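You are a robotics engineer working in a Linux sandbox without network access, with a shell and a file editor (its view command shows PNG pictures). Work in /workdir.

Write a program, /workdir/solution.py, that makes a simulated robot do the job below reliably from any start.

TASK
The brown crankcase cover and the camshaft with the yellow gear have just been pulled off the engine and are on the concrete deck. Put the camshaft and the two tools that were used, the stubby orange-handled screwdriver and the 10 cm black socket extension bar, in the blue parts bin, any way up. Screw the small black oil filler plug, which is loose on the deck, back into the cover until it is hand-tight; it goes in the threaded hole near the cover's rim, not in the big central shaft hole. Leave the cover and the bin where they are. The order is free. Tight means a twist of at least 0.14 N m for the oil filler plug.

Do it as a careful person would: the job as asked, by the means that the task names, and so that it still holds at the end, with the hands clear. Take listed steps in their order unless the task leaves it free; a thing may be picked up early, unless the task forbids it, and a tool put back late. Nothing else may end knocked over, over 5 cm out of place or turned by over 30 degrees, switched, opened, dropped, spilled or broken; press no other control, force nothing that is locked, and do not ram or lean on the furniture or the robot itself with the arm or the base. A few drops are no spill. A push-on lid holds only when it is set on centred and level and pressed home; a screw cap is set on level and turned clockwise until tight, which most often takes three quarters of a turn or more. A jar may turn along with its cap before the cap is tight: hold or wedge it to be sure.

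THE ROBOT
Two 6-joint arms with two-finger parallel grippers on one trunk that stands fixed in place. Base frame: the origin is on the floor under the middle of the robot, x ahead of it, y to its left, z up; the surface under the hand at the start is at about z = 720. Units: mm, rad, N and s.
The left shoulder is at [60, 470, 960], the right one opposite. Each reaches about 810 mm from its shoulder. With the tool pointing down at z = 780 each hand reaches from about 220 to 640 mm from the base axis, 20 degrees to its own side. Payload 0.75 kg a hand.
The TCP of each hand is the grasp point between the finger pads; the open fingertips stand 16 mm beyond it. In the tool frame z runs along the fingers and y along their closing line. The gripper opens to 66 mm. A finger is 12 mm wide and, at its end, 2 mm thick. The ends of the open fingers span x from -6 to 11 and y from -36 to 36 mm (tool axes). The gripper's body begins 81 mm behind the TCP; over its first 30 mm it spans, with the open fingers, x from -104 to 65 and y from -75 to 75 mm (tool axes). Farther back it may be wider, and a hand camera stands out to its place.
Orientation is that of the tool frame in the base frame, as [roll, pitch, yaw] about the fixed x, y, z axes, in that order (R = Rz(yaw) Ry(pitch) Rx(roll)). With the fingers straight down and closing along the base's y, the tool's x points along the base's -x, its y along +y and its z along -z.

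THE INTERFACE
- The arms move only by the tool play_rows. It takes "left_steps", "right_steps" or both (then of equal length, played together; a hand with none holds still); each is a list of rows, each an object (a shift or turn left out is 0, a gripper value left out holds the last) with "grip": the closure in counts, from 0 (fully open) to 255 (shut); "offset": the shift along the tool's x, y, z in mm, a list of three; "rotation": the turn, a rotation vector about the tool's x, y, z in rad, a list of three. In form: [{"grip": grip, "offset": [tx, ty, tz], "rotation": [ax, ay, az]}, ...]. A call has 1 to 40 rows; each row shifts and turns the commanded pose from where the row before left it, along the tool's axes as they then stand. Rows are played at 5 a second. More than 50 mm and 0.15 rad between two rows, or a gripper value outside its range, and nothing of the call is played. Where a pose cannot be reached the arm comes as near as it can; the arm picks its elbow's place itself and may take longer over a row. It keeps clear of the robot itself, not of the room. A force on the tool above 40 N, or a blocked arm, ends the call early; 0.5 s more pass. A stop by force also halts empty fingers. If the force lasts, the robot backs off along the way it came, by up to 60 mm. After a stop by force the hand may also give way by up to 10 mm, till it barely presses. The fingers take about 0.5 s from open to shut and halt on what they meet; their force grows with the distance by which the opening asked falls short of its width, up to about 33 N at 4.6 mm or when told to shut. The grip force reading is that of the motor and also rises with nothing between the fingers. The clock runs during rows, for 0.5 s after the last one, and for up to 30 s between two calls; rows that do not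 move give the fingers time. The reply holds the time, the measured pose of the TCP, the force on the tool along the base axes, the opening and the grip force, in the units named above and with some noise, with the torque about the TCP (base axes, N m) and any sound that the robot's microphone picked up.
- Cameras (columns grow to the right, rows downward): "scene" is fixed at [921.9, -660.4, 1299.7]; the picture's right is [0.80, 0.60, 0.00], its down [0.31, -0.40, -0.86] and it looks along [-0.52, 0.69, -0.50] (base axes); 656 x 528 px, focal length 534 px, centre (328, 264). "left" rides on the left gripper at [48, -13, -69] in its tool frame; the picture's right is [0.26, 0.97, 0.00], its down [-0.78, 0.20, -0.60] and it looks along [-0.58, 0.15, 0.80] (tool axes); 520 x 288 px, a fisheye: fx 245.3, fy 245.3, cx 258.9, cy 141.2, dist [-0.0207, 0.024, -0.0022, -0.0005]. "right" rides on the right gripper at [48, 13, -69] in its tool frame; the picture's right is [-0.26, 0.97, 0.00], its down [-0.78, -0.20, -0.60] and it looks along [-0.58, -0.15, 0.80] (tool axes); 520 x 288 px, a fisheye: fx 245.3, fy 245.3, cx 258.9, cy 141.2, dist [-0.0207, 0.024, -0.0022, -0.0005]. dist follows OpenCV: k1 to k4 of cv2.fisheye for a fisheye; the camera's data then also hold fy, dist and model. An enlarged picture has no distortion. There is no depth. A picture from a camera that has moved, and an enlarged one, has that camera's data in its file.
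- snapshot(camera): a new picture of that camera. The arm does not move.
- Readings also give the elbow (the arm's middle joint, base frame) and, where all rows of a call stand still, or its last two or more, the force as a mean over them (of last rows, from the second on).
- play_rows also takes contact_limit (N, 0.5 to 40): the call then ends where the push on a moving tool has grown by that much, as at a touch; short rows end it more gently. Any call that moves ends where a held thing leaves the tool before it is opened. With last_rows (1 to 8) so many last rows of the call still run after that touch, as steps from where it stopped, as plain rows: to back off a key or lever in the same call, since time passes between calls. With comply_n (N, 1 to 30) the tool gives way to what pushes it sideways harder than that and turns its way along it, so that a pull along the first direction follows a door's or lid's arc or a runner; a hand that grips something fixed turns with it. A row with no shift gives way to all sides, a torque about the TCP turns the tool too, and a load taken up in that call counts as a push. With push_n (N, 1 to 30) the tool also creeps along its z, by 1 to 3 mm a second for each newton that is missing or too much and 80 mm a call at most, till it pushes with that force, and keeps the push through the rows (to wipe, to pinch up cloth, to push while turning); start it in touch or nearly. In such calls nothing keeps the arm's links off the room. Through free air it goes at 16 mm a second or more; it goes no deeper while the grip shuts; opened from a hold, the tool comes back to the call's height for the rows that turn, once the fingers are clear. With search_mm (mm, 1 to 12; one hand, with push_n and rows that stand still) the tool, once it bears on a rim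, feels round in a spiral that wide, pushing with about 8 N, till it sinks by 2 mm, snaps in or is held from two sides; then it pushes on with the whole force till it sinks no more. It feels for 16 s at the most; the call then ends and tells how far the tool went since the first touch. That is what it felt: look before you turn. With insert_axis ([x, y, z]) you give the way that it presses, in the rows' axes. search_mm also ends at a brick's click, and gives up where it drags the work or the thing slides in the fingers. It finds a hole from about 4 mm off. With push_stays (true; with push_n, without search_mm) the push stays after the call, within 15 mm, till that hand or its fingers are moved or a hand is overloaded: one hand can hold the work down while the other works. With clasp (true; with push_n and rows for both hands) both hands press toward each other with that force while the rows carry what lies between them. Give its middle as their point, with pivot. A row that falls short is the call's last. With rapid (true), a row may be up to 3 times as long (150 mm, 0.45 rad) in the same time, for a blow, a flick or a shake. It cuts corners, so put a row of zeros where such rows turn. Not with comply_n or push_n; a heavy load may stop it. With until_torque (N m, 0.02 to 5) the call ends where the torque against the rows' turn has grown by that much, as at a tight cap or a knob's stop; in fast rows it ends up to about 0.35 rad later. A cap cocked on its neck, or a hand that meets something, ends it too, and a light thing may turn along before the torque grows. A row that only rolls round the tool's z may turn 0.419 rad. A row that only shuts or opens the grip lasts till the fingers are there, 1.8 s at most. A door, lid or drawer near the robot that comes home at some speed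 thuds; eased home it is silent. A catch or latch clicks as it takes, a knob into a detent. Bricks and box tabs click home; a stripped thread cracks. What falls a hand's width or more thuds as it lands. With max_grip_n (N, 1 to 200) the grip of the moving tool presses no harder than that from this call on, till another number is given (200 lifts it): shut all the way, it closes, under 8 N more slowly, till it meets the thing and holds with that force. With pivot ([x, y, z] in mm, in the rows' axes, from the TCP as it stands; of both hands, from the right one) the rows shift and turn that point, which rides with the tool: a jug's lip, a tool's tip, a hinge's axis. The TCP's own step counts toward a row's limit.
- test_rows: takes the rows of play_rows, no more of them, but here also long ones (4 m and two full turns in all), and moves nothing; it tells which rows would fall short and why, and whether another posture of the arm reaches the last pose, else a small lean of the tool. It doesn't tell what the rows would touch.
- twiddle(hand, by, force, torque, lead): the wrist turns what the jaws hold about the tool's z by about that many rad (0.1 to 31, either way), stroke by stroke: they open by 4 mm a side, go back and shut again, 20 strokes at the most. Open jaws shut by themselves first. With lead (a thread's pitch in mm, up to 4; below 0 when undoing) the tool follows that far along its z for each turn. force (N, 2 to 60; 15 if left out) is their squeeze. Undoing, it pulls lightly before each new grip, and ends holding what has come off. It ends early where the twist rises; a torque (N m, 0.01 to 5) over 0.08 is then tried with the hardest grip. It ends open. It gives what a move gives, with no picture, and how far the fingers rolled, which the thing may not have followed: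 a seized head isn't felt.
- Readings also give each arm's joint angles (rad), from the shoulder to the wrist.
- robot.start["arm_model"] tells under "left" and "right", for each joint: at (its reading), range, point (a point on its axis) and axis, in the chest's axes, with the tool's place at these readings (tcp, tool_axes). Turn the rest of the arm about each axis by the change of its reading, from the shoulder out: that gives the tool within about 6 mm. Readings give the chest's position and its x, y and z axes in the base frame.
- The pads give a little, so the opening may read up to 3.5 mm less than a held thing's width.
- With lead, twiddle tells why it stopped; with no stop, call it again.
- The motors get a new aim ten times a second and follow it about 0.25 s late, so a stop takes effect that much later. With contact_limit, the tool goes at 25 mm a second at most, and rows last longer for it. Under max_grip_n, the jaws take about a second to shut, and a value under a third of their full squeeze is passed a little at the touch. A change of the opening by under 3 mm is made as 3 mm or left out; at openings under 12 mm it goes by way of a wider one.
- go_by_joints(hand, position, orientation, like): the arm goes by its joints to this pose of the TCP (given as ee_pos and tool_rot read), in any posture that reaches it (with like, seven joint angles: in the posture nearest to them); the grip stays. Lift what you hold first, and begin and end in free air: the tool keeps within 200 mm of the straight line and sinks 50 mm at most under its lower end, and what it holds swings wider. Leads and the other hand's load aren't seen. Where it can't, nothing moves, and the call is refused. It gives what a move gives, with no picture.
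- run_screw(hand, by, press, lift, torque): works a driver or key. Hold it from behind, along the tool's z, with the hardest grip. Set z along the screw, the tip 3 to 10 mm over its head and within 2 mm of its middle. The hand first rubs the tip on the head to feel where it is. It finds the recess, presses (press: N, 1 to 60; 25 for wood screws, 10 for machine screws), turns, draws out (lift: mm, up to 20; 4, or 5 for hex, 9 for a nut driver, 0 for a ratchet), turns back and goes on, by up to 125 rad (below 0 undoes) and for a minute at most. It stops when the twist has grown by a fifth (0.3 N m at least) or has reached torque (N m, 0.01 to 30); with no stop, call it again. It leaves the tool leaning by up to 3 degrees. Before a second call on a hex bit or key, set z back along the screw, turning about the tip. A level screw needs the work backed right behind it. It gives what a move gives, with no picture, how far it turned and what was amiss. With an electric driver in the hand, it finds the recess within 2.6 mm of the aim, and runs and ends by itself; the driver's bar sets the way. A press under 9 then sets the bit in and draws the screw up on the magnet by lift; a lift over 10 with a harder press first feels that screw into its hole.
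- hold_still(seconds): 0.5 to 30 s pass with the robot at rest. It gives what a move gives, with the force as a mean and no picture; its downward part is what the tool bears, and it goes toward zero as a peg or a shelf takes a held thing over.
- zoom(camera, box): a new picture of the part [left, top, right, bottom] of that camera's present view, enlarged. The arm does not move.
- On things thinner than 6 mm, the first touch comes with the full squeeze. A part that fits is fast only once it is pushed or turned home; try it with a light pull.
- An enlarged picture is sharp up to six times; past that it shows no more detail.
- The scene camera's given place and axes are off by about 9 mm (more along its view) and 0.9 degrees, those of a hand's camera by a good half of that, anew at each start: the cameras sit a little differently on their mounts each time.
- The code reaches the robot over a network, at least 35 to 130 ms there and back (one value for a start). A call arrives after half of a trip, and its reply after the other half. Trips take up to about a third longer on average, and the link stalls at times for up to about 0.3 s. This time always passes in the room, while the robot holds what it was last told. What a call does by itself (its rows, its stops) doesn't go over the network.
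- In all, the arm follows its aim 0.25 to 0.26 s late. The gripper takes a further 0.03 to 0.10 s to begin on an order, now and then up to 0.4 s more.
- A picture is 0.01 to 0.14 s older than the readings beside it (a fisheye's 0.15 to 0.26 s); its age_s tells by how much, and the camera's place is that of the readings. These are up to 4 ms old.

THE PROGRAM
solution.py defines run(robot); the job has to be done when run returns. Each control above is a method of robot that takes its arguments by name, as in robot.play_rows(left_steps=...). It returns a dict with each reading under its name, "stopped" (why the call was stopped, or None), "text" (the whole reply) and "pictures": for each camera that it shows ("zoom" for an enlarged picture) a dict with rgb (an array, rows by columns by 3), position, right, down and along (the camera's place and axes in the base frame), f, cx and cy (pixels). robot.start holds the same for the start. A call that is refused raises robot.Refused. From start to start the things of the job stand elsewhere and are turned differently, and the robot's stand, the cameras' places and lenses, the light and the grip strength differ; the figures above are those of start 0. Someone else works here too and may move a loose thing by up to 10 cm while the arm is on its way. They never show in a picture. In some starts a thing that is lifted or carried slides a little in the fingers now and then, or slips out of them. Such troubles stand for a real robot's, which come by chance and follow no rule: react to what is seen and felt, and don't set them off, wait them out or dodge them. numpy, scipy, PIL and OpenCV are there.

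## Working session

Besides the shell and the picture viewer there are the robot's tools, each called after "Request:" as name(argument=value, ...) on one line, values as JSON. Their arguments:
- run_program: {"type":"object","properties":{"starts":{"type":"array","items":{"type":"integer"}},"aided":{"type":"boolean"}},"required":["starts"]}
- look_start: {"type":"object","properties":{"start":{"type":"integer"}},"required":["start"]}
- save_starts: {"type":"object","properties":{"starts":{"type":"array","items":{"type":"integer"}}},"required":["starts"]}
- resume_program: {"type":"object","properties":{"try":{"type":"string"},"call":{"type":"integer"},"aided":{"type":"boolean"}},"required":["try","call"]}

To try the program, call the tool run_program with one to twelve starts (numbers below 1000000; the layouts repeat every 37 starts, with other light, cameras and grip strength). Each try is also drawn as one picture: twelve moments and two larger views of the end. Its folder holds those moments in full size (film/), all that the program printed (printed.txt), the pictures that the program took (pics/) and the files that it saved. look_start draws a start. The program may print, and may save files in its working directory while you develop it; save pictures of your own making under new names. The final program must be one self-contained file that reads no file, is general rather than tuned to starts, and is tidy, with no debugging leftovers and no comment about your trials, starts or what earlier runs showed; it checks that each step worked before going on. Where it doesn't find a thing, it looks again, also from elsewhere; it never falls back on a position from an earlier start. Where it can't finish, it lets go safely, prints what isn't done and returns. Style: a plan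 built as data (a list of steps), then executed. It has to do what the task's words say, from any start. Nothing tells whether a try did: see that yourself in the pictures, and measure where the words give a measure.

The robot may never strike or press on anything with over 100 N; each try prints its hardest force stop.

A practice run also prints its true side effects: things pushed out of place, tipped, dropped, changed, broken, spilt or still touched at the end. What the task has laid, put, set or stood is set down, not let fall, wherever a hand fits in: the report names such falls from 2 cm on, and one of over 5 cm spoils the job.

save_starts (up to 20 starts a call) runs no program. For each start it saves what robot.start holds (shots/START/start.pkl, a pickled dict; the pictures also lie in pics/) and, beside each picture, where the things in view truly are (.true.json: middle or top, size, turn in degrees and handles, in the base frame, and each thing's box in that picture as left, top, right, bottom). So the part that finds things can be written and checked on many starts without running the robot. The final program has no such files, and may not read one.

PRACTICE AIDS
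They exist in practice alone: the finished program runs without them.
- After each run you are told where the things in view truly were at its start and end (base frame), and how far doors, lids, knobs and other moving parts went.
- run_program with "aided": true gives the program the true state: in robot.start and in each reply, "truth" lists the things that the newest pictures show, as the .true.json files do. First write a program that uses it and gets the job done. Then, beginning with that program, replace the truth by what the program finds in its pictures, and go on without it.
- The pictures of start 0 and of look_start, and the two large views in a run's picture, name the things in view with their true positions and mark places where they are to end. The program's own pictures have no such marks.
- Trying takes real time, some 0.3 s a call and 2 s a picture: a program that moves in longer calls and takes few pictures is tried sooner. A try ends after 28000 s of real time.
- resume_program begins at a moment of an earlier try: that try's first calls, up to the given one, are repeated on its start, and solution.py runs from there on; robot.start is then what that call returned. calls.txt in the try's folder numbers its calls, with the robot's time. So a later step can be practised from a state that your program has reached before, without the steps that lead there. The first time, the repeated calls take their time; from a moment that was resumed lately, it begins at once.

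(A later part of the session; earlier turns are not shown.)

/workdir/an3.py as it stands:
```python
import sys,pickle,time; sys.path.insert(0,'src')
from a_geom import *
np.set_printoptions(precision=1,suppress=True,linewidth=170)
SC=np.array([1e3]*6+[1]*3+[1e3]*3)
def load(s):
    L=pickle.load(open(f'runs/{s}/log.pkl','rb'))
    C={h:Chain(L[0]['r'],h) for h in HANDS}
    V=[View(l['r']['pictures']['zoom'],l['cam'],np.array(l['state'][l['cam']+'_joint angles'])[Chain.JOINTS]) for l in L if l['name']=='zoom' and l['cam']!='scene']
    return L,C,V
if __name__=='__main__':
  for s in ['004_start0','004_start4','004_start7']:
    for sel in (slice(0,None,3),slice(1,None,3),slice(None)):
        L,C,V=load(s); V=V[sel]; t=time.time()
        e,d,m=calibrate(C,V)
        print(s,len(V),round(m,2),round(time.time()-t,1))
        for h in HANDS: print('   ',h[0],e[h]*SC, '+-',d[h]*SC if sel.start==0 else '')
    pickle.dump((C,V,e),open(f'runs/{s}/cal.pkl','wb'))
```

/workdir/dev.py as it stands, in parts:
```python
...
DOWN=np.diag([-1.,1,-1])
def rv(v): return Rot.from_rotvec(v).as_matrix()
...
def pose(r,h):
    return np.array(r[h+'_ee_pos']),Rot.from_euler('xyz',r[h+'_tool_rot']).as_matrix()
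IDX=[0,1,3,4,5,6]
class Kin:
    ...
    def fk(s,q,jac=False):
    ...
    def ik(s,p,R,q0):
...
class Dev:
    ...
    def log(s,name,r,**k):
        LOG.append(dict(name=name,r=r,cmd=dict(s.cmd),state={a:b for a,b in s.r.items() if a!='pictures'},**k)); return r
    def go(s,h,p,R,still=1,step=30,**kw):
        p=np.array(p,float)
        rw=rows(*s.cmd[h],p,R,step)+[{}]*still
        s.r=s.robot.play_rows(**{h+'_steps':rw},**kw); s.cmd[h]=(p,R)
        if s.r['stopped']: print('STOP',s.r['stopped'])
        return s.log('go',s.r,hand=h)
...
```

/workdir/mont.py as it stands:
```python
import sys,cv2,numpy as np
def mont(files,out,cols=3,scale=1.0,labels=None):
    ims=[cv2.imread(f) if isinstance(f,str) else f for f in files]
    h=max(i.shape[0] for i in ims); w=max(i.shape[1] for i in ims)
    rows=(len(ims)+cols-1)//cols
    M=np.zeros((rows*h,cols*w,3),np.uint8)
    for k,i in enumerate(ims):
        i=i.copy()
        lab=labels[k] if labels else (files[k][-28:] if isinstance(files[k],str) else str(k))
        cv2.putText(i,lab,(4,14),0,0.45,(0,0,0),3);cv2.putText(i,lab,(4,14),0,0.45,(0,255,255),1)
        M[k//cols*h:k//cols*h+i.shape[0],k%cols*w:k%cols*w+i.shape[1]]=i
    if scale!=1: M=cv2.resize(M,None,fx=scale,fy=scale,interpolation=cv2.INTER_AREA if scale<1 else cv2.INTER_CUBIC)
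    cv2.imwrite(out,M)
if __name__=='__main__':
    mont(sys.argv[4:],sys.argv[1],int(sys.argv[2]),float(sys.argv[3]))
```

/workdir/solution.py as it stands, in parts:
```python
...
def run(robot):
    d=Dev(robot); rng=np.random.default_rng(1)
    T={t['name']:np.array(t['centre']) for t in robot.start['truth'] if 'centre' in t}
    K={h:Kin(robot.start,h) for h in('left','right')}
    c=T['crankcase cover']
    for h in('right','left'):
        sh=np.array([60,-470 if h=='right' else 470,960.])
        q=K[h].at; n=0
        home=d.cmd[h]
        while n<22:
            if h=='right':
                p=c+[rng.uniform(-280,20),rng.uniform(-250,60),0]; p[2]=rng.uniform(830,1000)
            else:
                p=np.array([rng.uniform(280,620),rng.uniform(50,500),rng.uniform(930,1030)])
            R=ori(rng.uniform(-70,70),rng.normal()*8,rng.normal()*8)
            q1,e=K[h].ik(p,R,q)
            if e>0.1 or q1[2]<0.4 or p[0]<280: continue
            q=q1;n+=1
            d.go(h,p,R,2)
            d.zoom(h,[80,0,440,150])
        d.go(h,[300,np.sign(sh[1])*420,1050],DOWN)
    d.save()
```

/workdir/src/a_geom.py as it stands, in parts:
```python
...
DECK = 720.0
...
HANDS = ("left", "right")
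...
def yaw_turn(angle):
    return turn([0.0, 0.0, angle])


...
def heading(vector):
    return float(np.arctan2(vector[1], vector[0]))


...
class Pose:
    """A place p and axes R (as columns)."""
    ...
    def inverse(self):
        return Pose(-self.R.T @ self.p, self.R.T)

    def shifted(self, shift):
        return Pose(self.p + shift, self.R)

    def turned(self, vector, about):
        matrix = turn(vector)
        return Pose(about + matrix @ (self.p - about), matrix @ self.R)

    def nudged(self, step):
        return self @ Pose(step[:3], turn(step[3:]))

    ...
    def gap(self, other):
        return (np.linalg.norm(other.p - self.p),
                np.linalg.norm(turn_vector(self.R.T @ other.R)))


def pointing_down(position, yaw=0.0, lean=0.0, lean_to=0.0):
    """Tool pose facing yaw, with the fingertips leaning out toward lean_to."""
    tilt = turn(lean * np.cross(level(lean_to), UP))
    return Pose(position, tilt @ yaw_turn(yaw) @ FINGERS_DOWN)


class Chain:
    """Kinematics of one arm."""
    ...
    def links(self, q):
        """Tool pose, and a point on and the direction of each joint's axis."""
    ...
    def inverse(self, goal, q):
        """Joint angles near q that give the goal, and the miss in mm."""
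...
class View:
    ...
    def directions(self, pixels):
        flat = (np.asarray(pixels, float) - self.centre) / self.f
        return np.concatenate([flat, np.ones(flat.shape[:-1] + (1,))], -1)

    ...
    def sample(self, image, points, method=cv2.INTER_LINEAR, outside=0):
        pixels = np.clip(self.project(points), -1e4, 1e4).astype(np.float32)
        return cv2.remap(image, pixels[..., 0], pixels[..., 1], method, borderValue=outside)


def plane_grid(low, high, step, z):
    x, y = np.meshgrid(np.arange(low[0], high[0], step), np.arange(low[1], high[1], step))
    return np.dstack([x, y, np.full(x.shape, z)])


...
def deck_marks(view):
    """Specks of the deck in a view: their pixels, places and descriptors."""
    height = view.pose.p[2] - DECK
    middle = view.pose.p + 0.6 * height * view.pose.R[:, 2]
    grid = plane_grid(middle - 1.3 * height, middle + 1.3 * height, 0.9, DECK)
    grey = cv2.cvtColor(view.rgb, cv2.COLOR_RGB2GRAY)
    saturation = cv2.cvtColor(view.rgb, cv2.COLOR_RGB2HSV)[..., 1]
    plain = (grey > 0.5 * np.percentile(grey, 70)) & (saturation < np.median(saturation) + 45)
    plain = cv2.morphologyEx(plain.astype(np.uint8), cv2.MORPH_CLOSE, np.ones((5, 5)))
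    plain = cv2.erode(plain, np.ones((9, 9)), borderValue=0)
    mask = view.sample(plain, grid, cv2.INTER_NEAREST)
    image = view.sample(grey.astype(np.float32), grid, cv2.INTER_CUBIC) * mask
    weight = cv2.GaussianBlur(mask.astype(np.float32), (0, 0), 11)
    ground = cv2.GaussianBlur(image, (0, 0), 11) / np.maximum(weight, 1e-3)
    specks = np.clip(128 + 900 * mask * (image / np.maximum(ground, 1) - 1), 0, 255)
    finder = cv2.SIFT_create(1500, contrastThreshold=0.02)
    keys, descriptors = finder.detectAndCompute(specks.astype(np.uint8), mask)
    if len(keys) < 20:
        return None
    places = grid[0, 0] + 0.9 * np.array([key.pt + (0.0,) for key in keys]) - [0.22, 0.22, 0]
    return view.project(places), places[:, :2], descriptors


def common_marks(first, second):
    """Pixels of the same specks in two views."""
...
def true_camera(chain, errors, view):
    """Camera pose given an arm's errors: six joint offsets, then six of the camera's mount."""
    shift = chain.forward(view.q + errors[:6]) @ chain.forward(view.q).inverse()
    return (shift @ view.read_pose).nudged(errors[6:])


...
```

```bash
cd /workdir; sed -i 's/128 + 900 \* mask/128 + 900.0 * mask/' src/a_geom.py; python3 an3.py
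```

```text
004_start0 15 0.25 7.9
    l [-14.7  -0.9   2.9   3.7  20.    4.3   3.5  -6.5  -0.7   2.7  -6.4  -5.1] +- [0.8 0.8 1.6 0.6 1.5 6.9 0.4 0.3 0.5 0.6 4.1 5.5]
    r [ 12.2   0.4  -2.3  -4.  -23.6 -22.3   4.1  -1.8   5.6  -6.3   4.7   2.3] +- [0.7 1.  1.6 0.9 1.7 6.9 0.4 0.4 0.4 1.  4.2 5.5]
004_start0 15 0.26 8.0
    l [-13.4  -1.3   5.2   4.   18.5   4.8   3.3  -6.7  -0.8   2.   -6.1  -5.5] +- 
    r [ 11.5   0.    0.   -4.2 -23.9 -23.2   3.8  -1.3   5.1  -6.1   5.8   2.9] +- 
004_start0 44 0.24 34.5
    l [-14.1  -1.    4.5   3.9  19.    4.    3.5  -6.6  -0.8   2.3  -6.1  -5.6] +- 
    r [ 11.7   0.4  -1.9  -3.7 -23.5 -22.8   4.   -1.8   5.4  -6.2   5.2   2.3] +- 
004_start4 15 0.44 7.0
    l [ -4.2   0.2  -6.7  66.3 -53.6  20.   -0.9   0.8   3.3 -11.2   2.3   1.5] +- [1.  1.5 1.8 0.8 1.6 6.9 0.4 0.3 0.5 0.8 4.2 5.5]
    r [  4.6   1.    4.5 -63.1  -6.6 -66.    1.6  -0.6  -6.5   8.1  -0.4  -2.9] +- [0.9 1.6 2.1 0.8 1.5 7.  0.4 0.3 0.4 0.7 4.1 5.5]
004_start4 15 0.4 7.5
    l [ -4.6  -0.8  -3.5  68.1 -57.1  19.2  -1.2   0.8   3.6  -9.5   3.    2. ] +- 
    r [  4.1   0.3   6.1 -63.6  -7.  -65.4   1.6  -0.4  -6.8   7.8  -1.1  -3.4] +- 
004_start4 44 0.44 34.6
    l [ -5.4  -1.   -5.4  69.1 -54.9  18.6  -1.2   0.6   4.1  -9.7   3.3   2.1] +- 
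    r [  4.3  -0.5   6.1 -63.6  -7.2 -65.4   1.6  -0.5  -6.3   8.1  -0.9  -3.8] +- 
004_start7 15 0.34 7.2
    l [ 22.4   3.9   0.5 -72.2  49.6 -60.1   3.8   0.8   4.4   1.7   1.4   2.9] +- [0.8 1.2 1.8 0.6 1.5 7.  0.4 0.3 0.4 0.6 4.1 5.5]
    r [-7.4 -2.8  0.9 34.7 38.3 16.  -6.3  1.3 10.7  5.2  1.3  1.6] +- [0.8 1.3 2.1 0.8 1.5 6.9 0.4 0.3 0.4 0.8 4.2 5.5]
004_start7 15 0.33 6.7
    l [ 22.1   2.4   0.4 -74.3  49.1 -58.8   3.7   0.9   4.1   3.5   1.5   2.9] +- 
    r [-9.2 -4.3  2.3 34.6 38.2 13.6 -6.3  1.  10.6  5.2  1.9  2.6] +- 
004_start7 44 0.34 32.8
    l [ 23.1   3.    0.4 -74.3  49.6 -59.9   3.9   0.9   4.1   2.2   1.6   2.6] +- 
    r [-8.1 -4.6  3.7 35.  37.  15.9 -6.3  1.1 10.6  5.3  1.8  1.7] +- 
```

```bash
cd /workdir; cat > an4.py <<'E'
from an3 import *
from mont import mont
import json
def truth(L):
    T={}
    for l in L:
        for t in l['r'].get('truth',[]):
            if 'centre' in t: T[t['name']]=t
    return T
def fmask(V,h):
    g=np.percentile([cv2.cvtColor(v.rgb,cv2.COLOR_RGB2GRAY) for v in V if v.hand==h],85,axis=0)
    return cv2.erode((g>100).astype(np.uint8),np.ones((7,7)))
def stack(V,M,P):
    out=[]
    for v in V:
        im=v.sample(v.rgb,P,cv2.INTER_CUBIC).astype(np.float32); m=v.sample(M[v.hand],P,cv2.INTER_NEAREST)
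        d=v.pose.p-P[P.shape[0]//2,P.shape[1]//2]
        if m.mean()<0.3 or d[2]/np.linalg.norm(d)<0.75: continue
        im[m==0]=np.nan; out.append(im)
    return np.array(out)
if __name__=='__main__':
    import warnings;warnings.simplefilter('ignore')
    ims=[]
    for s in ['004_start0','004_start4','004_start7']:
        L=pickle.load(open(f'runs/{s}/log.pkl','rb')); C,V,e=pickle.load(open(f'runs/{s}/cal.pkl','rb'))
        t=truth(L)['crankcase cover']; F=Pose([*t['centre'][:2],0],yaw_turn(np.radians(t['yaw'])))
        M={h:fmask(V,h) for h in HANDS}
        for z in (758,776):
            P=F(plane_grid([-130,-110],[130,110],0.4,z))
            S=stack(V,M,P); print(len(S))
            im=np.nan_to_num(np.nanmedian(S,0)).astype(np.uint8)[...,::-1].copy()
            for x in range(-120,130,20):
                cv2.putText(im,str(x),(int((x+130)/.4)-8,545),0,0.35,(0,0,255)); im[530:536,int((x+130)/.4)]=0
            for y in range(-100,110,20):
                cv2.putText(im,str(y),(8,int((y+110)/.4)+3),0,0.35,(0,0,255)); im[int((y+110)/.4),:6]=0
            ims.append(im)
    mont([ims[i] for i in (0,2,4,1,3,5)],'v/a.png',3)
E
python3 an4.py
```

```text
9
7
20
19
9
7
```

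View /workdir/v/a.png

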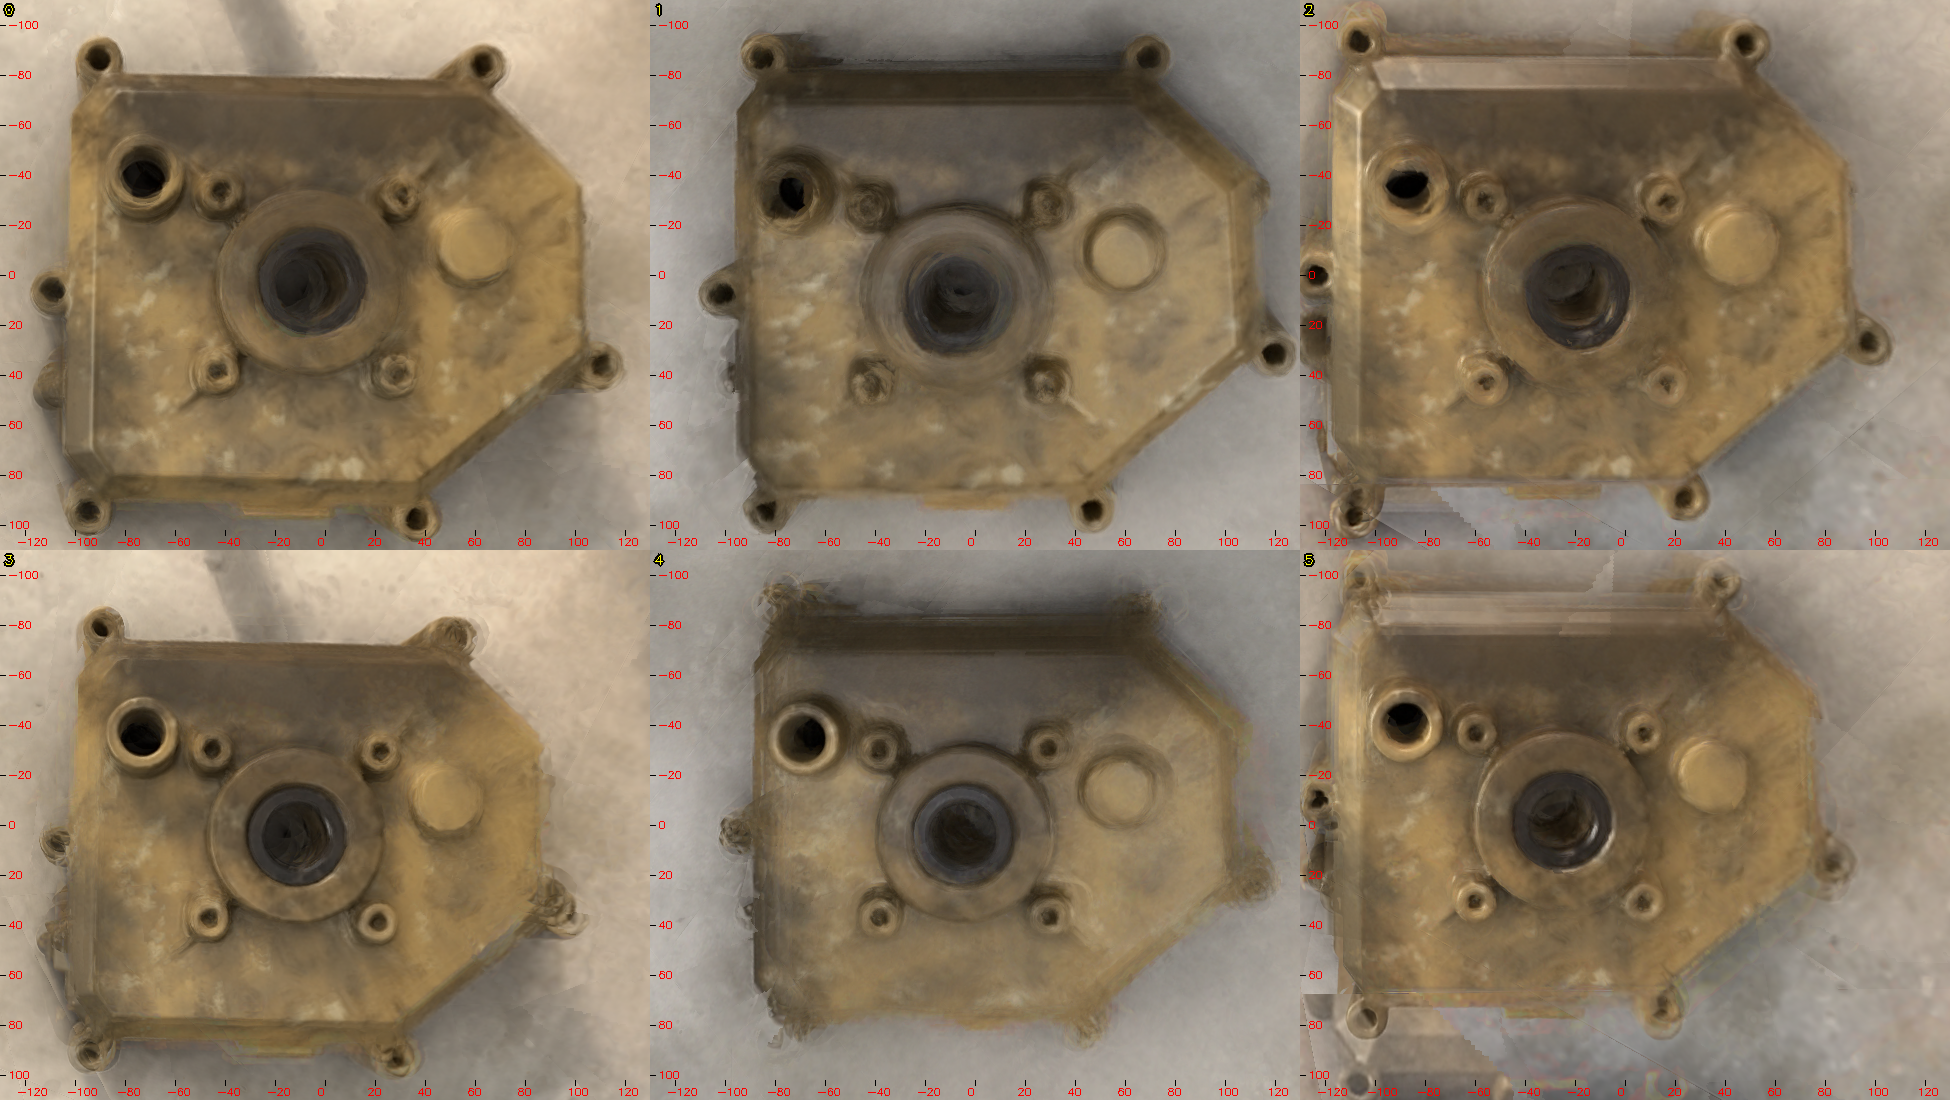

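```bash
cd /workdir; cat > an5.py <<'E'
from an3 import *
import a_geom
def links_of(views):
    marks = [deck_marks(view) for view in views]; links=[]
    for i, j in itertools.combinations(range(len(views)), 2):
        if marks[i] and marks[j] and views[i].pose.gap(views[j].pose)[0] < 520:
            sh = common_marks(marks[i], marks[j])
            if sh: links.append((i, j, views[i].directions(sh[0]), views[j].directions(sh[1])))
    return links
def cam(chain,e,v):
    P=true_camera(chain,e[:12],v)
    return P.turned([e[15],e[16],0],chain.shoulder).shifted(e[12:15])
def fit(chains,views,links,arm_spread):
    K=len(arm_spread)
    owner = [np.concatenate([[link[k]] * len(link[2]) for link in links]) for k in (0, 1)]
    rays = [np.concatenate([link[k] for link in links]) for k in (2, 3)]
    spread = np.r_[arm_spread, arm_spread, ([0.25] * 3 + [0.001] * 3) * len(views)]
    def columns(n):
        first = K * HANDS.index(views[n].hand)
        return np.r_[first:first + K, 2*K + 6 * n:2*K+6 + 6 * n]
    def camera(n, scaled):
        values = (scaled * spread)[columns(n)]
        return cam(chains[views[n].hand], values[:K], views[n]).nudged(values[K:])
    def ground(pose, directions):
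        along = directions @ pose.R.T
        return pose.p[:2] + along[:, :2] * (DECK - pose.p[2]) / along[:, 2:]
    x = np.zeros(len(spread))
    for tolerance in (30, 10, 3, 1, 0.6, 0.6):
        misses, J = np.zeros((len(owner[0]), 2)), np.zeros((len(owner[0]), 2, len(x)),np.float32)
        for n, (side, sign) in itertools.product(range(len(views)), ((0, 1), (1, -1))):
            own = owner[side] == n
            places = ground(camera(n, x), rays[side][own])
            misses[own] += sign * places
            for column in columns(n):
                trial = x + 1e-3 * (np.arange(len(x)) == column)
                J[own, :, column] += sign * (ground(camera(n, trial), rays[side][own]) - places) / 1e-3
        weights = 1 / (0.6 * np.sqrt(1 + (misses ** 2).sum(1) / tolerance ** 2))
        J = (J * weights[:, None, None]).reshape(-1, len(x))
        normal = J.T @ J + np.eye(len(x))
        x -= np.linalg.solve(normal, J.T @ (misses * weights[:, None]).ravel() + x)
    for n, view in enumerate(views): view.pose = camera(n, x)
    doubt = np.sqrt(np.diag(np.linalg.inv(normal))) * spread
    return (x*spread)[:2*K].reshape(2,K),doubt[:2*K].reshape(2,K),np.median(np.linalg.norm(misses,axis=1)),np.sqrt((x[2*K:]**2).mean())
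SC2=np.r_[SC,1,1,1,1e3,1e3]
if __name__=='__main__':
  for s in ['004_start0','004_start4','004_start7']:
    L,C,V=load(s); links=links_of(V)
    b=[0.02, 0.02, 0.02, 0.06, 0.06, 0.04] + [5.0] * 3 + [0.007] * 3
    for ex in ([1e-6]*5,[10,10,10,1e-6,1e-6],[10,10,10,.01,.01]):
        e,d,m,rn=fit(C,V,links,b+ex)
        print(s,ex,'med',round(m,3),'view noise',round(rn,2))
        for k in (0,1): print('   ',HANDS[k][0],e[k]*SC2)
    print('   +-',d[0]*SC2)
    pickle.dump((C,V,e),open(f'runs/{s}/cal2.pkl','wb'))
E
python3 an5.py
```

```text
004_start0 [1e-06, 1e-06, 1e-06, 1e-06, 1e-06] med 0.244 view noise 0.87
    l [-14.1  -1.1   4.6   3.9  19.    4.    3.5  -6.6  -0.8   2.3  -6.1  -5.6   0.    0.   -0.    0.   -0. ]
    r [ 11.8   0.5  -2.   -3.7 -23.5 -22.8   4.   -1.8   5.4  -6.2   5.2   2.3  -0.   -0.    0.    0.    0. ]
004_start0 [10, 10, 10, 1e-06, 1e-06] med 0.244 view noise 0.78
    l [-5.4 -0.7  4.7  4.  18.4  4.9  3.3 -6.5 -1.1  2.3 -6.1 -5.5  3.8  0.8  0.1  0.  -0. ]
    r [  5.2   1.9  -2.7  -3.7 -24.4 -22.1   4.1  -2.2   6.   -6.1   4.8   2.6  -3.8  -0.8   1.4   0.    0. ]
004_start0 [10, 10, 10, 0.01, 0.01] med 0.245 view noise 0.6
    l [-5.6  1.6  5.4  5.3 17.6  4.6  3.4 -6.5 -1.1  2.9 -6.3 -5.6  3.9  0.9  0.3  0.5 -3.1]
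    r [  5.1  -4.1  -2.8  -5.1 -24.3 -21.3   4.1  -2.3   6.1  -6.1   4.5   1.9  -3.9  -0.9   1.3  -1.6   5.8]
   +- [7.7 0.9 0.8 0.4 0.9 6.9 0.4 0.2 0.2 0.3 4.1 5.5 7.9 7.1 0.4 0.5 0.7]
004_start4 [1e-06, 1e-06, 1e-06, 1e-06, 1e-06] med 0.44 view noise 1.17
    l [ -5.3  -1.   -5.5  69.1 -54.8  18.6  -1.2   0.6   4.2  -9.7   3.3   2.1   0.    0.   -0.   -0.    0. ]
    r [  4.3  -0.7   6.4 -63.6  -7.3 -65.3   1.6  -0.5  -6.3   8.1  -0.9  -3.8  -0.   -0.    0.   -0.   -0. ]
004_start4 [10, 10, 10, 1e-06, 1e-06] med 0.442 view noise 1.15
    l [  7.8  -1.2  -6.9  69.2 -53.4  19.1  -1.2   1.    3.6  -9.7   3.3   2.1   6.    0.5  -1.2  -0.    0. ]
    r [ -7.3   0.8   5.6 -63.5  -7.9 -64.9   1.6  -0.7  -6.1   8.1  -1.1  -3.6  -6.   -0.5   0.8  -0.   -0. ]
004_start4 [10, 10, 10, 0.01, 0.01] med 0.44 view noise 0.79
    l [  8.6  -6.1  -6.9  65.3 -53.   19.8  -1.3   1.1   3.4 -10.7   4.1   2.2   5.5   0.6  -1.5  -2.9   7. ]
    r [ -6.3  -5.3   6.6 -60.1  -7.3 -64.5   1.7  -0.5  -6.2   8.6  -0.5  -3.8  -5.5  -0.6   0.6  -6.3   0.5]
   +- [6.8 1.  1.  0.5 1.1 6.9 0.3 0.2 0.3 0.4 4.1 5.5 7.8 7.1 0.6 0.5 0.8]
004_start7 [1e-06, 1e-06, 1e-06, 1e-06, 1e-06] med 0.34 view noise 1.16
    l [ 23.2   3.    0.4 -74.3  49.6 -59.9   3.8   0.9   4.1   2.2   1.6   2.6  -0.   -0.    0.    0.    0. ]
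    r [-8.1 -4.8  3.9 35.  36.9 16.  -6.3  1.1 10.6  5.3  1.8  1.7  0.   0.   0.   0.  -0. ]
004_start7 [10, 10, 10, 1e-06, 1e-06] med 0.34 view noise 1.1
    l [  8.7   2.5   2.3 -74.5  48.2 -60.2   4.    0.4   4.8   2.2   1.3   2.9  -6.   -1.    0.9   0.    0. ]
    r [ 3.4 -4.   5.5 34.6 35.3 13.3 -6.3  0.6 11.3  5.4  1.5  2.5  6.   1.   1.5  0.  -0. ]
004_start7 [10, 10, 10, 0.01, 0.01] med 0.34 view noise 0.88
    l [  8.2  -4.    1.8 -72.4  49.6 -61.3   4.1   0.5   4.6   1.2   0.4   2.1  -6.   -1.1   0.5   6.1   4.4]
    r [ 3.4  0.3  5.6 34.3 35.3 13.1 -6.3  0.6 11.3  5.5  1.5  2.8  6.   1.1  1.4  3.4 -2.8]
   +- [7.5 0.9 0.9 0.4 1.  6.9 0.3 0.2 0.3 0.3 4.1 5.5 7.9 7.1 0.5 0.5 0.7]
```

```bash
cd /workdir
cat > an6.py <<'E'
from an3 import *
import json
def truth_s(s):
    T={}
    for c in ['scene','left','right']:
        for t in json.load(open(f'shots/{s}/pics/000_{c}.true.json'))['things']:
            if 'centre' in t: T[t['name']]=t
    return T
def minlean(C,p,elb=0.15):
    a=heading(p-C.shoulder)
    for lean in range(0,70,2):
        q,e=C.inverse(pointing_down(p,a,np.radians(lean),a),np.array([a*C.axes[0][2],0.5,1.2,0,1.3,0]))
        if e<0.1 and q[2]>elb: return lean
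    return 99
if __name__=='__main__':
  for s in range(37):
    st=pickle.load(open(f'shots/{s}/start.pkl','rb'));T=truth_s(s);C={h:Chain(st,h) for h in HANDS}
    t=T['crankcase cover'];hole=Pose([*t['centre'][:2],0],yaw_turn(np.radians(t['yaw'])))([-73.5,-38,795])
    o=f'{s:2d} hole {hole[:2].round()}'
    def d(p): return ' '.join(f"{h[0]}{np.linalg.norm((p-C[h].shoulder)[:2]):.0f}/{minlean(C[h],p)}" for h in HANDS)
    o+=' '+d(hole)
    for n,z in(('oil filler plug',752),('parts bin',750),('extension bar',736),('stubby screwdriver',738),('camshaft',860)):
        if n in T: o+=f' | {n[:4]} '+d(np.array([*T[n]['centre'][:2],z]))
        else: o+=' |'+' '*22
    print(o)
E
python3 an6.py
```

```text
 0 hole [ 532. -215.] l831/99 r537/0 |                       | part l683/24 r922/99 | exte l644/12 r478/0 | stub l457/0 r957/99 | cams l404/0 r700/30
 1 hole [ 523. -110.] l742/44 r586/0 |                       | part l585/0 r807/99 | exte l519/0 r502/0 | stub l402/0 r752/52 | cams l326/0 r712/34
 2 hole [ 500. -108.] l726/38 r571/0 | oil  l822/99 r564/0 | part l521/0 r991/99 | exte l446/0 r587/0 | stub l297/0 r914/99 | cams l423/0 r751/48
 3 hole [530. -80.] l724/38 r611/2 | oil  l863/99 r542/0 | part l583/0 r937/99 | exte l488/0 r654/16 | stub l263/0 r1032/99 | cams l419/0 r616/6
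 4 hole [365. -23.] l580/0 r542/0 | oil  l892/99 r587/0 | part l567/0 r942/99 | exte l419/0 r663/18 | stub l335/0 r869/99 | cams l334/0 r753/48
 5 hole [491. -26.] l657/16 r619/4 | oil  l892/99 r587/0 | part l545/0 r929/99 | exte l527/0 r586/0 | stub l288/0 r888/99 | cams l373/0 r771/56
 6 hole [609. -53.] l758/52 r689/26 | oil  l822/99 r564/0 | part l573/0 r1014/99 | exte l386/0 r652/14 | stub l195/0 r896/99 | cams l312/0 r917/99
 7 hole [460. -36.] l646/12 r590/0 |                       | part l552/0 r868/99 | exte l416/0 r647/14 | stub l387/0 r990/99 | cams l322/0 r762/52
 8 hole [ 335. -190.] l715/34 r393/0 |                       | part l695/28 r905/99 | exte l510/0 r624/6 | stub l435/0 r993/99 | cams l380/0 r704/32
 9 hole [473. -90.] l696/28 r561/0 | oil  l892/99 r587/0 | part l615/4 r1004/99 | exte l470/0 r584/0 | stub l287/0 r931/99 | cams l324/0 r744/46
10 hole [571. -21.] l708/32 r680/22 |                       | part l676/22 r1022/99 | exte l440/0 r669/20 | stub l413/0 r819/99 | cams l531/0 r711/34
11 hole [600. -78.] l769/58 r667/20 | oil  l904/99 r522/0 | part l560/0 r958/99 | exte l523/0 r488/0 | stub l320/0 r685/24 | cams l394/0 r714/36
12 hole [ 474. -170.] l763/54 r511/0 | oil  l932/99 r569/0 | part l608/2 r865/99 | exte l533/0 r529/0 | stub l305/0 r795/99 | cams l474/0 r733/42
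13 hole [490. -44.] l670/20 r605/2 | oil  l822/99 r564/0 | part l625/6 r999/99 | exte l366/0 r655/16 | stub l309/0 r1029/99 | cams l408/0 r832/99
14 hole [649. -37.] l777/62 r731/40 | oil  l923/99 r633/8 | part l613/4 r959/99 | exte l513/0 r582/0 | stub l311/0 r962/99 | cams l363/0 r779/62
15 hole [469. -21.] l639/10 r607/2 |                       | part l641/12 r991/99 | exte l476/0 r576/0 | stub l414/0 r972/99 | cams l389/0 r797/99
16 hole [594.  78.] l662/18 r766/54 | oil  l892/99 r587/0 | part l649/14 r990/99 | exte l406/0 r646/12 | stub l415/0 r858/99 | cams l350/0 r781/62
17 hole [ 261. -364.] l858/99 r227/0 | oil  l1012/99 r202/0 | part l851/99 r688/26 | exte l590/0 r453/0 | stub l523/0 r745/48 | cams l543/0 r589/0
18 hole [511.  17.] l639/10 r664/18 | oil  l885/99 r653/14 | part l674/22 r1052/99 | exte l490/0 r640/12 | stub l468/0 r993/99 | cams l379/0 r866/99
19 hole [ 556. -135.] l782/66 r599/0 |                       | part l602/0 r891/99 | exte l470/0 r581/0 | stub l306/0 r855/99 | cams l472/0 r715/36
20 hole [604.  -9.] l725/38 r713/34 | oil  l863/99 r541/0 | part l555/0 r873/99 | exte l335/0 r681/24 | stub l220/0 r826/99 | cams l369/0 r825/99
21 hole [496. -88.] l708/32 r579/0 | oil  l822/99 r564/0 | part l598/0 r1021/99 | exte l401/0 r639/10 | stub l357/0 r1078/99 | cams l339/0 r821/99
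22 hole [545.  -9.] l682/24 r669/20 | oil  l853/99 r608/2 | part l671/20 r983/99 | exte l458/0 r831/99 | stub l252/0 r1008/99 | cams l328/0 r828/99
23 hole [ 659. -136.] l852/99 r686/24 |                       | part l676/22 r889/99 | exte l514/0 r544/0 | stub l307/0 r796/99 | cams l420/0 r670/22
24 hole [543. -49.] l709/32 r641/12 | oil  l892/99 r587/0 | part l647/12 r1002/99 | exte l364/0 r690/26 | stub l351/0 r901/99 | cams l463/0 r766/54
25 hole [ 441. -136.] l716/34 r507/0 | oil  l932/99 r569/0 | part l643/12 r876/99 | exte l549/0 r524/0 | stub l281/0 r873/99 | cams l410/0 r772/58
26 hole [ 518. -175.] l791/99 r546/0 |                       | part l638/10 r894/99 | exte l463/0 r589/0 | stub l420/0 r974/99 | cams l389/0 r740/44
27 hole [ 493. -147.] l753/48 r540/0 |                       | part l610/2 r931/99 | exte l530/0 r548/0 | stub l333/0 r807/99 | cams l419/0 r708/32
28 hole [610. -73.] l773/60 r678/22 |                       | part l666/18 r1018/99 | exte l445/0 r605/0 | stub l380/0 r1060/99 | cams l348/0 r826/99
29 hole [631.  29.] l721/36 r758/52 | oil  l822/99 r564/0 | part l562/0 r985/99 | exte l408/0 r623/6 | stub l225/0 r1016/99 | cams l334/0 r916/99
30 hole [ 468. -123.] l720/36 r536/0 | oil  l904/99 r522/0 | part l629/8 r855/99 | exte l478/0 r546/0 | stub l339/0 r925/99 | cams l356/0 r752/48
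31 hole [579.   1.] l699/28 r701/30 | oil  l904/99 r522/0 | part l586/0 r843/99 | exte l544/0 r454/0 | stub l200/0 r904/99 | cams l277/0 r759/52
32 hole [ 375. -145.] l691/26 r453/0 |                       | part l636/10 r973/99 | exte l437/0 r765/60 | stub l362/0 r928/99 | cams l360/0 r703/32
33 hole [482. -49.] l669/20 r596/0 |                       | part l623/6 r932/99 | exte l412/0 r600/0 | stub l334/0 r923/99 | cams l345/0 r778/60
34 hole [ 384. -203.] l747/46 r420/0 |                       | part l635/10 r940/99 | exte l384/0 r624/6 | stub l427/0 r803/99 | cams l284/0 r753/50
35 hole [ 519. -226.] l834/99 r520/0 | oil  l1043/99 r595/0 | part l589/0 r800/99 | exte l518/0 r600/0 | stub l405/0 r925/99 | cams l419/0 r699/30
36 hole [ 526. -130.] l759/52 r577/0 |                       | part l635/10 r1027/99 | exte l520/0 r612/2 | stub l414/0 r999/99 | cams l464/0 r837/99
```

```bash
cd /workdir
cat dev.py > solution.py; cat >> solution.py <<'E'
def run(robot):
    d=Dev(robot); h='right'; K=Kin(robot.start,h); out=[]
    for p,lean in (([480,-200,860],0),([620,-120,880],35)):
        a=np.arctan2(p[1]+470,p[0]-60)
        R=rv(np.radians(lean)*np.cross([np.cos(a),np.sin(a),0],[0,0,1]))@rv([0,0,a])@DOWN
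        q,e=K.ik(np.array(p,float),R,K.at); p,R=K.fk(q)
        r=robot.go_by_joints(hand=h,position=list(p),orientation=list(Rot.from_matrix(R).as_euler('xyz')),like=list(np.insert(q,2,0)))
        print(r['text']); d.cmd[h]=(p,R)
        for j in range(6):
            st=[3,8,5,4,4,4][j]*1e-3
            for k in [1,2,3,4,5,6,5,4,3,2,1,0,-1,-2,-3,-4,-5,-6,-3,0]:
                qc=q.copy();qc[j]+=k*st
                r=d.go(h,*K.fk(qc),still=0)
                out.append((lean,j,k*st,qc,np.array(r[h+'_joint angles'])[IDX],r[h+'_ft_force'],r[h+'_moment'],r['time_s']))
    pickle.dump(out,open('steps.pkl','wb'))
E
```

```text
(no output)
```

Request:
run_program(starts=[0,7])

```text
start 0: the program ran to its end; ended at 205 s after 242 calls; force stops 0; side effects: none; picture: runs/005_start0/film.png
truly, at the start (base frame, mm): camshaft middle [335.0, 174.0, 793.0], turned 13.0 degrees; parts bin top [689.0, 204.0, 724.0], turned 7.0 degrees; stubby screwdriver middle [507.0, 376.0, 734.0], turned -1.0 degrees; parts bin middle [689.0, 204.0, 782.0], turned 7.0 degrees; extension bar middle [362.0, -99.0, 729.0], turned -177.0 degrees; crankcase cover middle [593.0, -159.0, 748.0], turned 15.0 degrees
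truly, at the end (base frame, mm): camshaft middle [335.0, 174.0, 793.0], turned 13.0 degrees; parts bin top [689.0, 204.0, 724.0], turned 7.0 degrees; stubby screwdriver middle [507.0, 376.0, 734.0], turned -1.0 degrees; parts bin middle [689.0, 204.0, 782.0], turned 7.0 degrees; extension bar middle [362.0, -99.0, 729.0], turned -177.0 degrees; crankcase cover middle [593.0, -159.0, 748.0], turned 15.0 degrees; oil filler plug middle [600.0, -340.0, 738.0], turned 0.0 degrees
time_s: 1.6
left_ee_pos: [323.9, 143.9, 1031.4]
left_tool_rot: [3.133, -0.007, -3.141]
left_ft_force: [-2.4, 1.6, -3.0]
left_moment: [-0.21, -0.24, 0.03]
left_grip_width: 66.0
left_grasp_force: 0.0
left_joint angles: [0.89, 0.215, 0.0, 1.388, 0.0, 1.552, 0.888]
left_elbow: [136.9, 375.1, 1240.1]
right_ee_pos: [478.1, -199.9, 858.1]
right_tool_rot: [3.14, -0.014, -2.573]
right_ft_force: [1.1, 1.9, 6.1]
right_moment: [-0.15, 0.36, -0.03]
right_grip_width: 66.0
right_grasp_force: 0.1
right_joint angles: [0.572, 0.618, 0.0, 1.337, 0.002, 1.203, 0.003]
right_elbow: [246.9, -350.0, 1169.9]
chest position: [-0.0, -0.1, 960.1]
chest axes: [[1.0, 0.0, 0.0], [0.0, 1.0, 0.0], [0.0, 0.0, 1.0]]
time_s: 103.8
left_ee_pos: [323.7, 144.1, 1031.1]
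left_tool_rot: [3.129, -0.009, 3.142]
left_ft_force: [0.0, 0.1, -0.4]
left_moment: [-0.03, 0.03, 0.02]
left_grip_width: 66.0
left_grasp_force: 0.1
left_joint angles: [0.89, 0.216, 0.0, 1.386, 0.0, 1.555, 0.888]
left_elbow: [136.9, 375.1, 1240.1]
right_ee_pos: [614.1, -122.0, 868.7]
right_tool_rot: [-3.14, 0.58, -2.578]
right_ft_force: [-20.1, -11.1, 1.8]
right_moment: [-0.3, 0.27, 0.02]
right_grip_width: 66.0
right_grasp_force: 0.2
right_joint angles: [0.56, 0.81, 0.0, 1.059, 0.0, 0.695, -0.002]
right_elbow: [278.9, -332.8, 1124.2]
chest position: [-0.0, -0.1, 960.1]
chest axes: [[1.0, 0.0, 0.0], [0.0, 1.0, 0.0], [0.0, 0.0, 1.0]]

start 7: the program ran to its end; ended at 183 s after 242 calls; force stops 0; side effects: none; picture: runs/005_start7/film.png
truly, at the start (base frame, mm): camshaft middle [299.0, 254.0, 793.0], turned -129.0 degrees; parts bin top [561.0, 239.0, 724.0], turned -88.0 degrees; stubby screwdriver middle [446.0, 442.0, 734.0], turned -100.0 degrees; parts bin middle [561.0, 239.0, 782.0], turned -88.0 degrees; extension bar middle [301.0, 131.0, 729.0], turned 29.0 degrees; crankcase cover middle [537.0, -5.0, 748.0], turned -5.0 degrees
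truly, at the end (base frame, mm): camshaft middle [299.0, 254.0, 793.0], turned -129.0 degrees; parts bin top [561.0, 239.0, 724.0], turned -88.0 degrees; stubby screwdriver middle [446.0, 442.0, 734.0], turned -100.0 degrees; parts bin middle [561.0, 239.0, 782.0], turned -88.0 degrees; extension bar middle [301.0, 131.0, 729.0], turned 29.0 degrees; crankcase cover middle [537.0, -5.0, 748.0], turned -5.0 degrees; oil filler plug middle [600.0, -240.0, 738.0], turned 0.0 degrees; cover bolt middle [811.0, -460.0, 916.0], turned 85.0 degrees; 10 mm tee wrench middle [854.0, -435.0, 729.0], turned -90.0 degrees; cover bolt middle [809.0, -484.0, 916.0], turned 93.0 degrees
time_s: 1.6
left_ee_pos: [295.1, 196.2, 1131.2]
left_tool_rot: [3.135, -0.007, 3.14]
left_ft_force: [-1.2, 2.3, -2.7]
left_moment: [0.0, 0.0, 0.02]
left_grip_width: 66.0
left_grasp_force: 0.1
left_joint angles: [0.86, 0.042, 0.0, 1.281, 0.002, 1.829, 0.859]
left_elbow: [107.1, 415.8, 1257.1]
right_ee_pos: [478.8, -199.5, 857.9]
right_tool_rot: [3.141, -0.009, -2.575]
right_ft_force: [3.7, 1.9, 5.5]
right_moment: [-0.14, 0.27, -0.03]
right_grip_width: 66.0
right_grasp_force: 0.0
right_joint angles: [0.574, 0.618, 0.0, 1.337, 0.0, 1.197, 0.005]
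right_elbow: [247.1, -349.0, 1169.9]
chest position: [-0.1, 0.2, 960.2]
chest axes: [[1.0, 0.0, 0.0], [0.0, 1.0, 0.0], [0.0, 0.0, 1.0]]
time_s: 93.3
left_ee_pos: [295.2, 195.9, 1131.2]
left_tool_rot: [3.135, -0.007, 3.138]
left_ft_force: [-0.3, -0.2, -0.2]
left_moment: [0.02, -0.01, -0.03]
left_grip_width: 66.0
left_grasp_force: 0.1
left_joint angles: [0.862, 0.042, 0.0, 1.279, 0.0, 1.829, 0.859]
left_elbow: [107.1, 415.0, 1257.1]
right_ee_pos: [613.8, -121.8, 868.4]
right_tool_rot: [-3.139, 0.579, -2.58]
right_ft_force: [-18.6, -10.3, 0.5]
right_moment: [-0.21, 0.3, 0.01]
right_grip_width: 66.0
right_grasp_force: 0.1
right_joint angles: [0.562, 0.808, 0.0, 1.061, -0.002, 0.693, 0.0]
right_elbow: [277.8, -331.8, 1124.0]
chest position: [-0.1, 0.2, 960.2]
chest axes: [[1.0, 0.0, 0.0], [0.0, 1.0, 0.0], [0.0, 0.0, 1.0]]
```

```bash
cd /workdir; python3 - <<'E'
import pickle,numpy as np
np.set_printoptions(precision=0,suppress=True,linewidth=200)
for s in (0,7):
    O=pickle.load(open(f'runs/005_start{s}/steps.pkl','rb'))
    for lean in (0,35):
        for j in range(6):
            o=[x for x in O if x[0]==lean and x[1]==j]
            print(s,lean,j,'cmd-meas',' '.join(f'{1000*(x[3][j]-x[4][j]):4.0f}' for x in o))
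o=[x for x in O if x[0]==0 and x[1]==1]
for x in o: print(x[2],1000*(x[3]-x[4]),x[5],x[6])
E
```

```text
0 0 0 cmd-meas    2    3    4    5    3    4    1   -2   -1   -2    0   -1   -1   -2   -2   -1   -3    0    5    4
0 0 1 cmd-meas   -6   -8   -2   -5   -5   -8  -16  -24  -32  -40  -48  -47  -46  -46  -54  -49  -49  -50  -26   -2
0 0 2 cmd-meas   -1    4   -2    3   -1    1   -4   -9   -5  -10  -10  -10  -10   -9   -7  -12   -5  -10    7    2
0 0 3 cmd-meas    6    1    5   -0    4   -0    1   -3   -7   -4   -1   -5   -2   -5   -3   -2   -6   -3   -0    2
0 0 4 cmd-meas    7    4    6    0    4   -2   -5   -7  -11   -1   -5   -7  -10    0   -4   -6   -6   -7    5    1
0 0 5 cmd-meas    5    4    8    6    5    4    0   -4   -1   -5   -2    1   -3   -2   -6   -3    0   -4    3    8
0 35 0 cmd-meas    2    1    3    4    3    5    2   -0   -1   -2   -2   -0   -1   -0   -0    1    1   -2    4    4
0 35 1 cmd-meas   -6   -3   -4   -3   -9   -2  -12  -20  -28  -36  -44  -52  -53  -51  -54  -53  -50  -51  -27   -9
0 35 2 cmd-meas   -8   -5   -3   -5  -11   -9  -14  -19  -19  -13  -17  -22  -20  -14  -19  -17  -10  -15   -5   -6
0 35 3 cmd-meas    6   -4   -0    9    1    3   -1    2   -2    3    4    2   -2   -6   -5   -2   -6   -3   -3    2
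0 35 4 cmd-meas   -0    5    4    5    9    6   -2   -2   -6   -5   -4   -6  -10   -0   -1   -1   -5   -9    3    6
0 35 5 cmd-meas    5   -3    1    1    3    7    3   -1   -5   -2   -6   -3   -7   -4   -6    0   -4    1    3    6
7 0 0 cmd-meas    2    5    4    4    5    4    1   -2   -3   -2   -2   -1   -3   -6   -3   -3   -1    0    5    4
7 0 1 cmd-meas   -4   -3   -7   -5   -9   -8  -16  -24  -32  -40  -46  -47  -45  -47  -41  -44  -50  -50  -26  -10
7 0 2 cmd-meas    0    2    5    7    3    3   -2   -6   -9  -12   -5   -6  -11   -9  -11   -7  -10   -8    7    6
7 0 3 cmd-meas    6    8    2    6   -1    1    3   -1   -2   -2   -1   -2   -1   -1   -3   -4   -4   -5    5    3
7 0 4 cmd-meas    5    8   -2    2   -0    4   -0   -4   -9   -3   -5   -4   -8   -8   -0   -4   -5   -9    3    7
7 0 5 cmd-meas    3    7    8    1    2    4    0   -2    1   -3   -7   -6   -5   -2   -4    0   -4   -6    3    6
7 35 0 cmd-meas   -0    3    4    4    3    3   -0   -3   -1   -2   -0   -3   -4   -2   -2   -3   -4   -2    5    4
7 35 1 cmd-meas  -13  -12   -7   -8   -5   -6  -17  -25  -33  -41  -48  -54  -60  -56  -57  -53  -57  -53  -29   -5
7 35 2 cmd-meas  -10  -18  -14  -13   -8   -5  -10   -8  -13  -16  -21  -21  -20  -22  -15  -18  -18  -14   -6   -5
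7 35 3 cmd-meas    2    5    9   -1    3    1   -1   -3   -4   -4   -3   -3   -4   -5   -3   -2   -6    7    2   -2
7 35 4 cmd-meas    0   -1    0    4    4    6   -1   -5    0  -10    0   -4    3   -3   -7    0   -4   -3    5    5
7 35 5 cmd-meas   -2    2    6    3    7    2   -2   -6   -3   -5    1   -3    5    1   -3    6    2   -2    6    8
0.008 [ 4. -4. -8. -2.  1.  2.] [3.2, 1.3, 4.4] [-0.07, -0.01, 0.02]
0.016 [ 4. -3. -8. -2.  1.  2.] [-8.9, -5.9, 1.6] [0.21, -0.22, 0.01]
0.024 [ 4. -7. -8. -2.  1.  4.] [-12.6, -7.7, 1.1] [0.24, -0.31, 0.01]
0.032 [ 4. -5. -8. -2.  3.  4.] [-2.1, -1.0, 4.1] [-0.21, 0.34, 0.03]
0.04 [ 4. -9. -8. -2.  1.  4.] [-12.9, -9.1, 1.3] [0.22, -0.27, 0.01]
0.048 [ 2. -8. -8. -2.  3.  4.] [-11.0, -6.5, 1.1] [0.08, -0.21, 0.03]
0.04 [  2. -16.  -6.   2.   1.   1.] [-12.6, -9.4, 0.0] [0.23, -0.21, 0.02]
0.032 [  2. -24.  -6.   0.  -0.   1.] [-8.3, -7.4, -2.9] [0.13, -0.37, 0.04]
0.024 [  0. -32.  -6.   0.  -2.   1.] [7.0, 3.6, -1.3] [-0.11, 0.27, 0.01]
0.016 [  0. -40.  -6.   0.  -2.   1.] [-2.6, -1.8, -5.2] [0.19, -0.22, 0.03]
0.008 [  0. -46.  -5.   0.  -2.   1.] [4.0, 1.9, -5.4] [-0.12, 0.07, -0.01]
0.0 [  0. -47.  -5.  -2.  -0.   1.] [11.3, 7.7, -5.3] [-0.27, 0.31, 0.01]
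-0.008 [  0. -45.  -5.  -2.  -0.   1.] [15.7, 11.1, -4.0] [-0.3, 0.33, -0.01]
-0.016 [  0. -47.  -5.  -2.  -0.   1.] [8.5, 6.4, -6.2] [0.07, -0.2, 0.0]
-0.024 [  0. -41.  -6.   2.   1.   1.] [17.7, 12.3, -3.3] [-0.12, 0.36, 0.03]
-0.032 [  0. -44.  -8.   2.   3.   1.] [8.1, 5.6, -6.0] [0.1, -0.15, 0.05]
-0.04 [  0. -50.  -8.   2.  -0.   1.] [-1.1, -1.3, -8.3] [0.18, -0.34, 0.01]
-0.048 [  0. -50.  -6.   2.  -2.   1.] [1.2, 0.6, -7.7] [0.12, -0.4, 0.02]
-0.024 [  0. -26.  -6.   2.  -0.   1.] [1.1, -0.2, -0.6] [-0.14, 0.37, 0.02]
0.0 [  0. -10.  -6.   0.  -0.   1.] [-12.4, -6.5, 1.7] [0.1, -0.08, -0.05]
```

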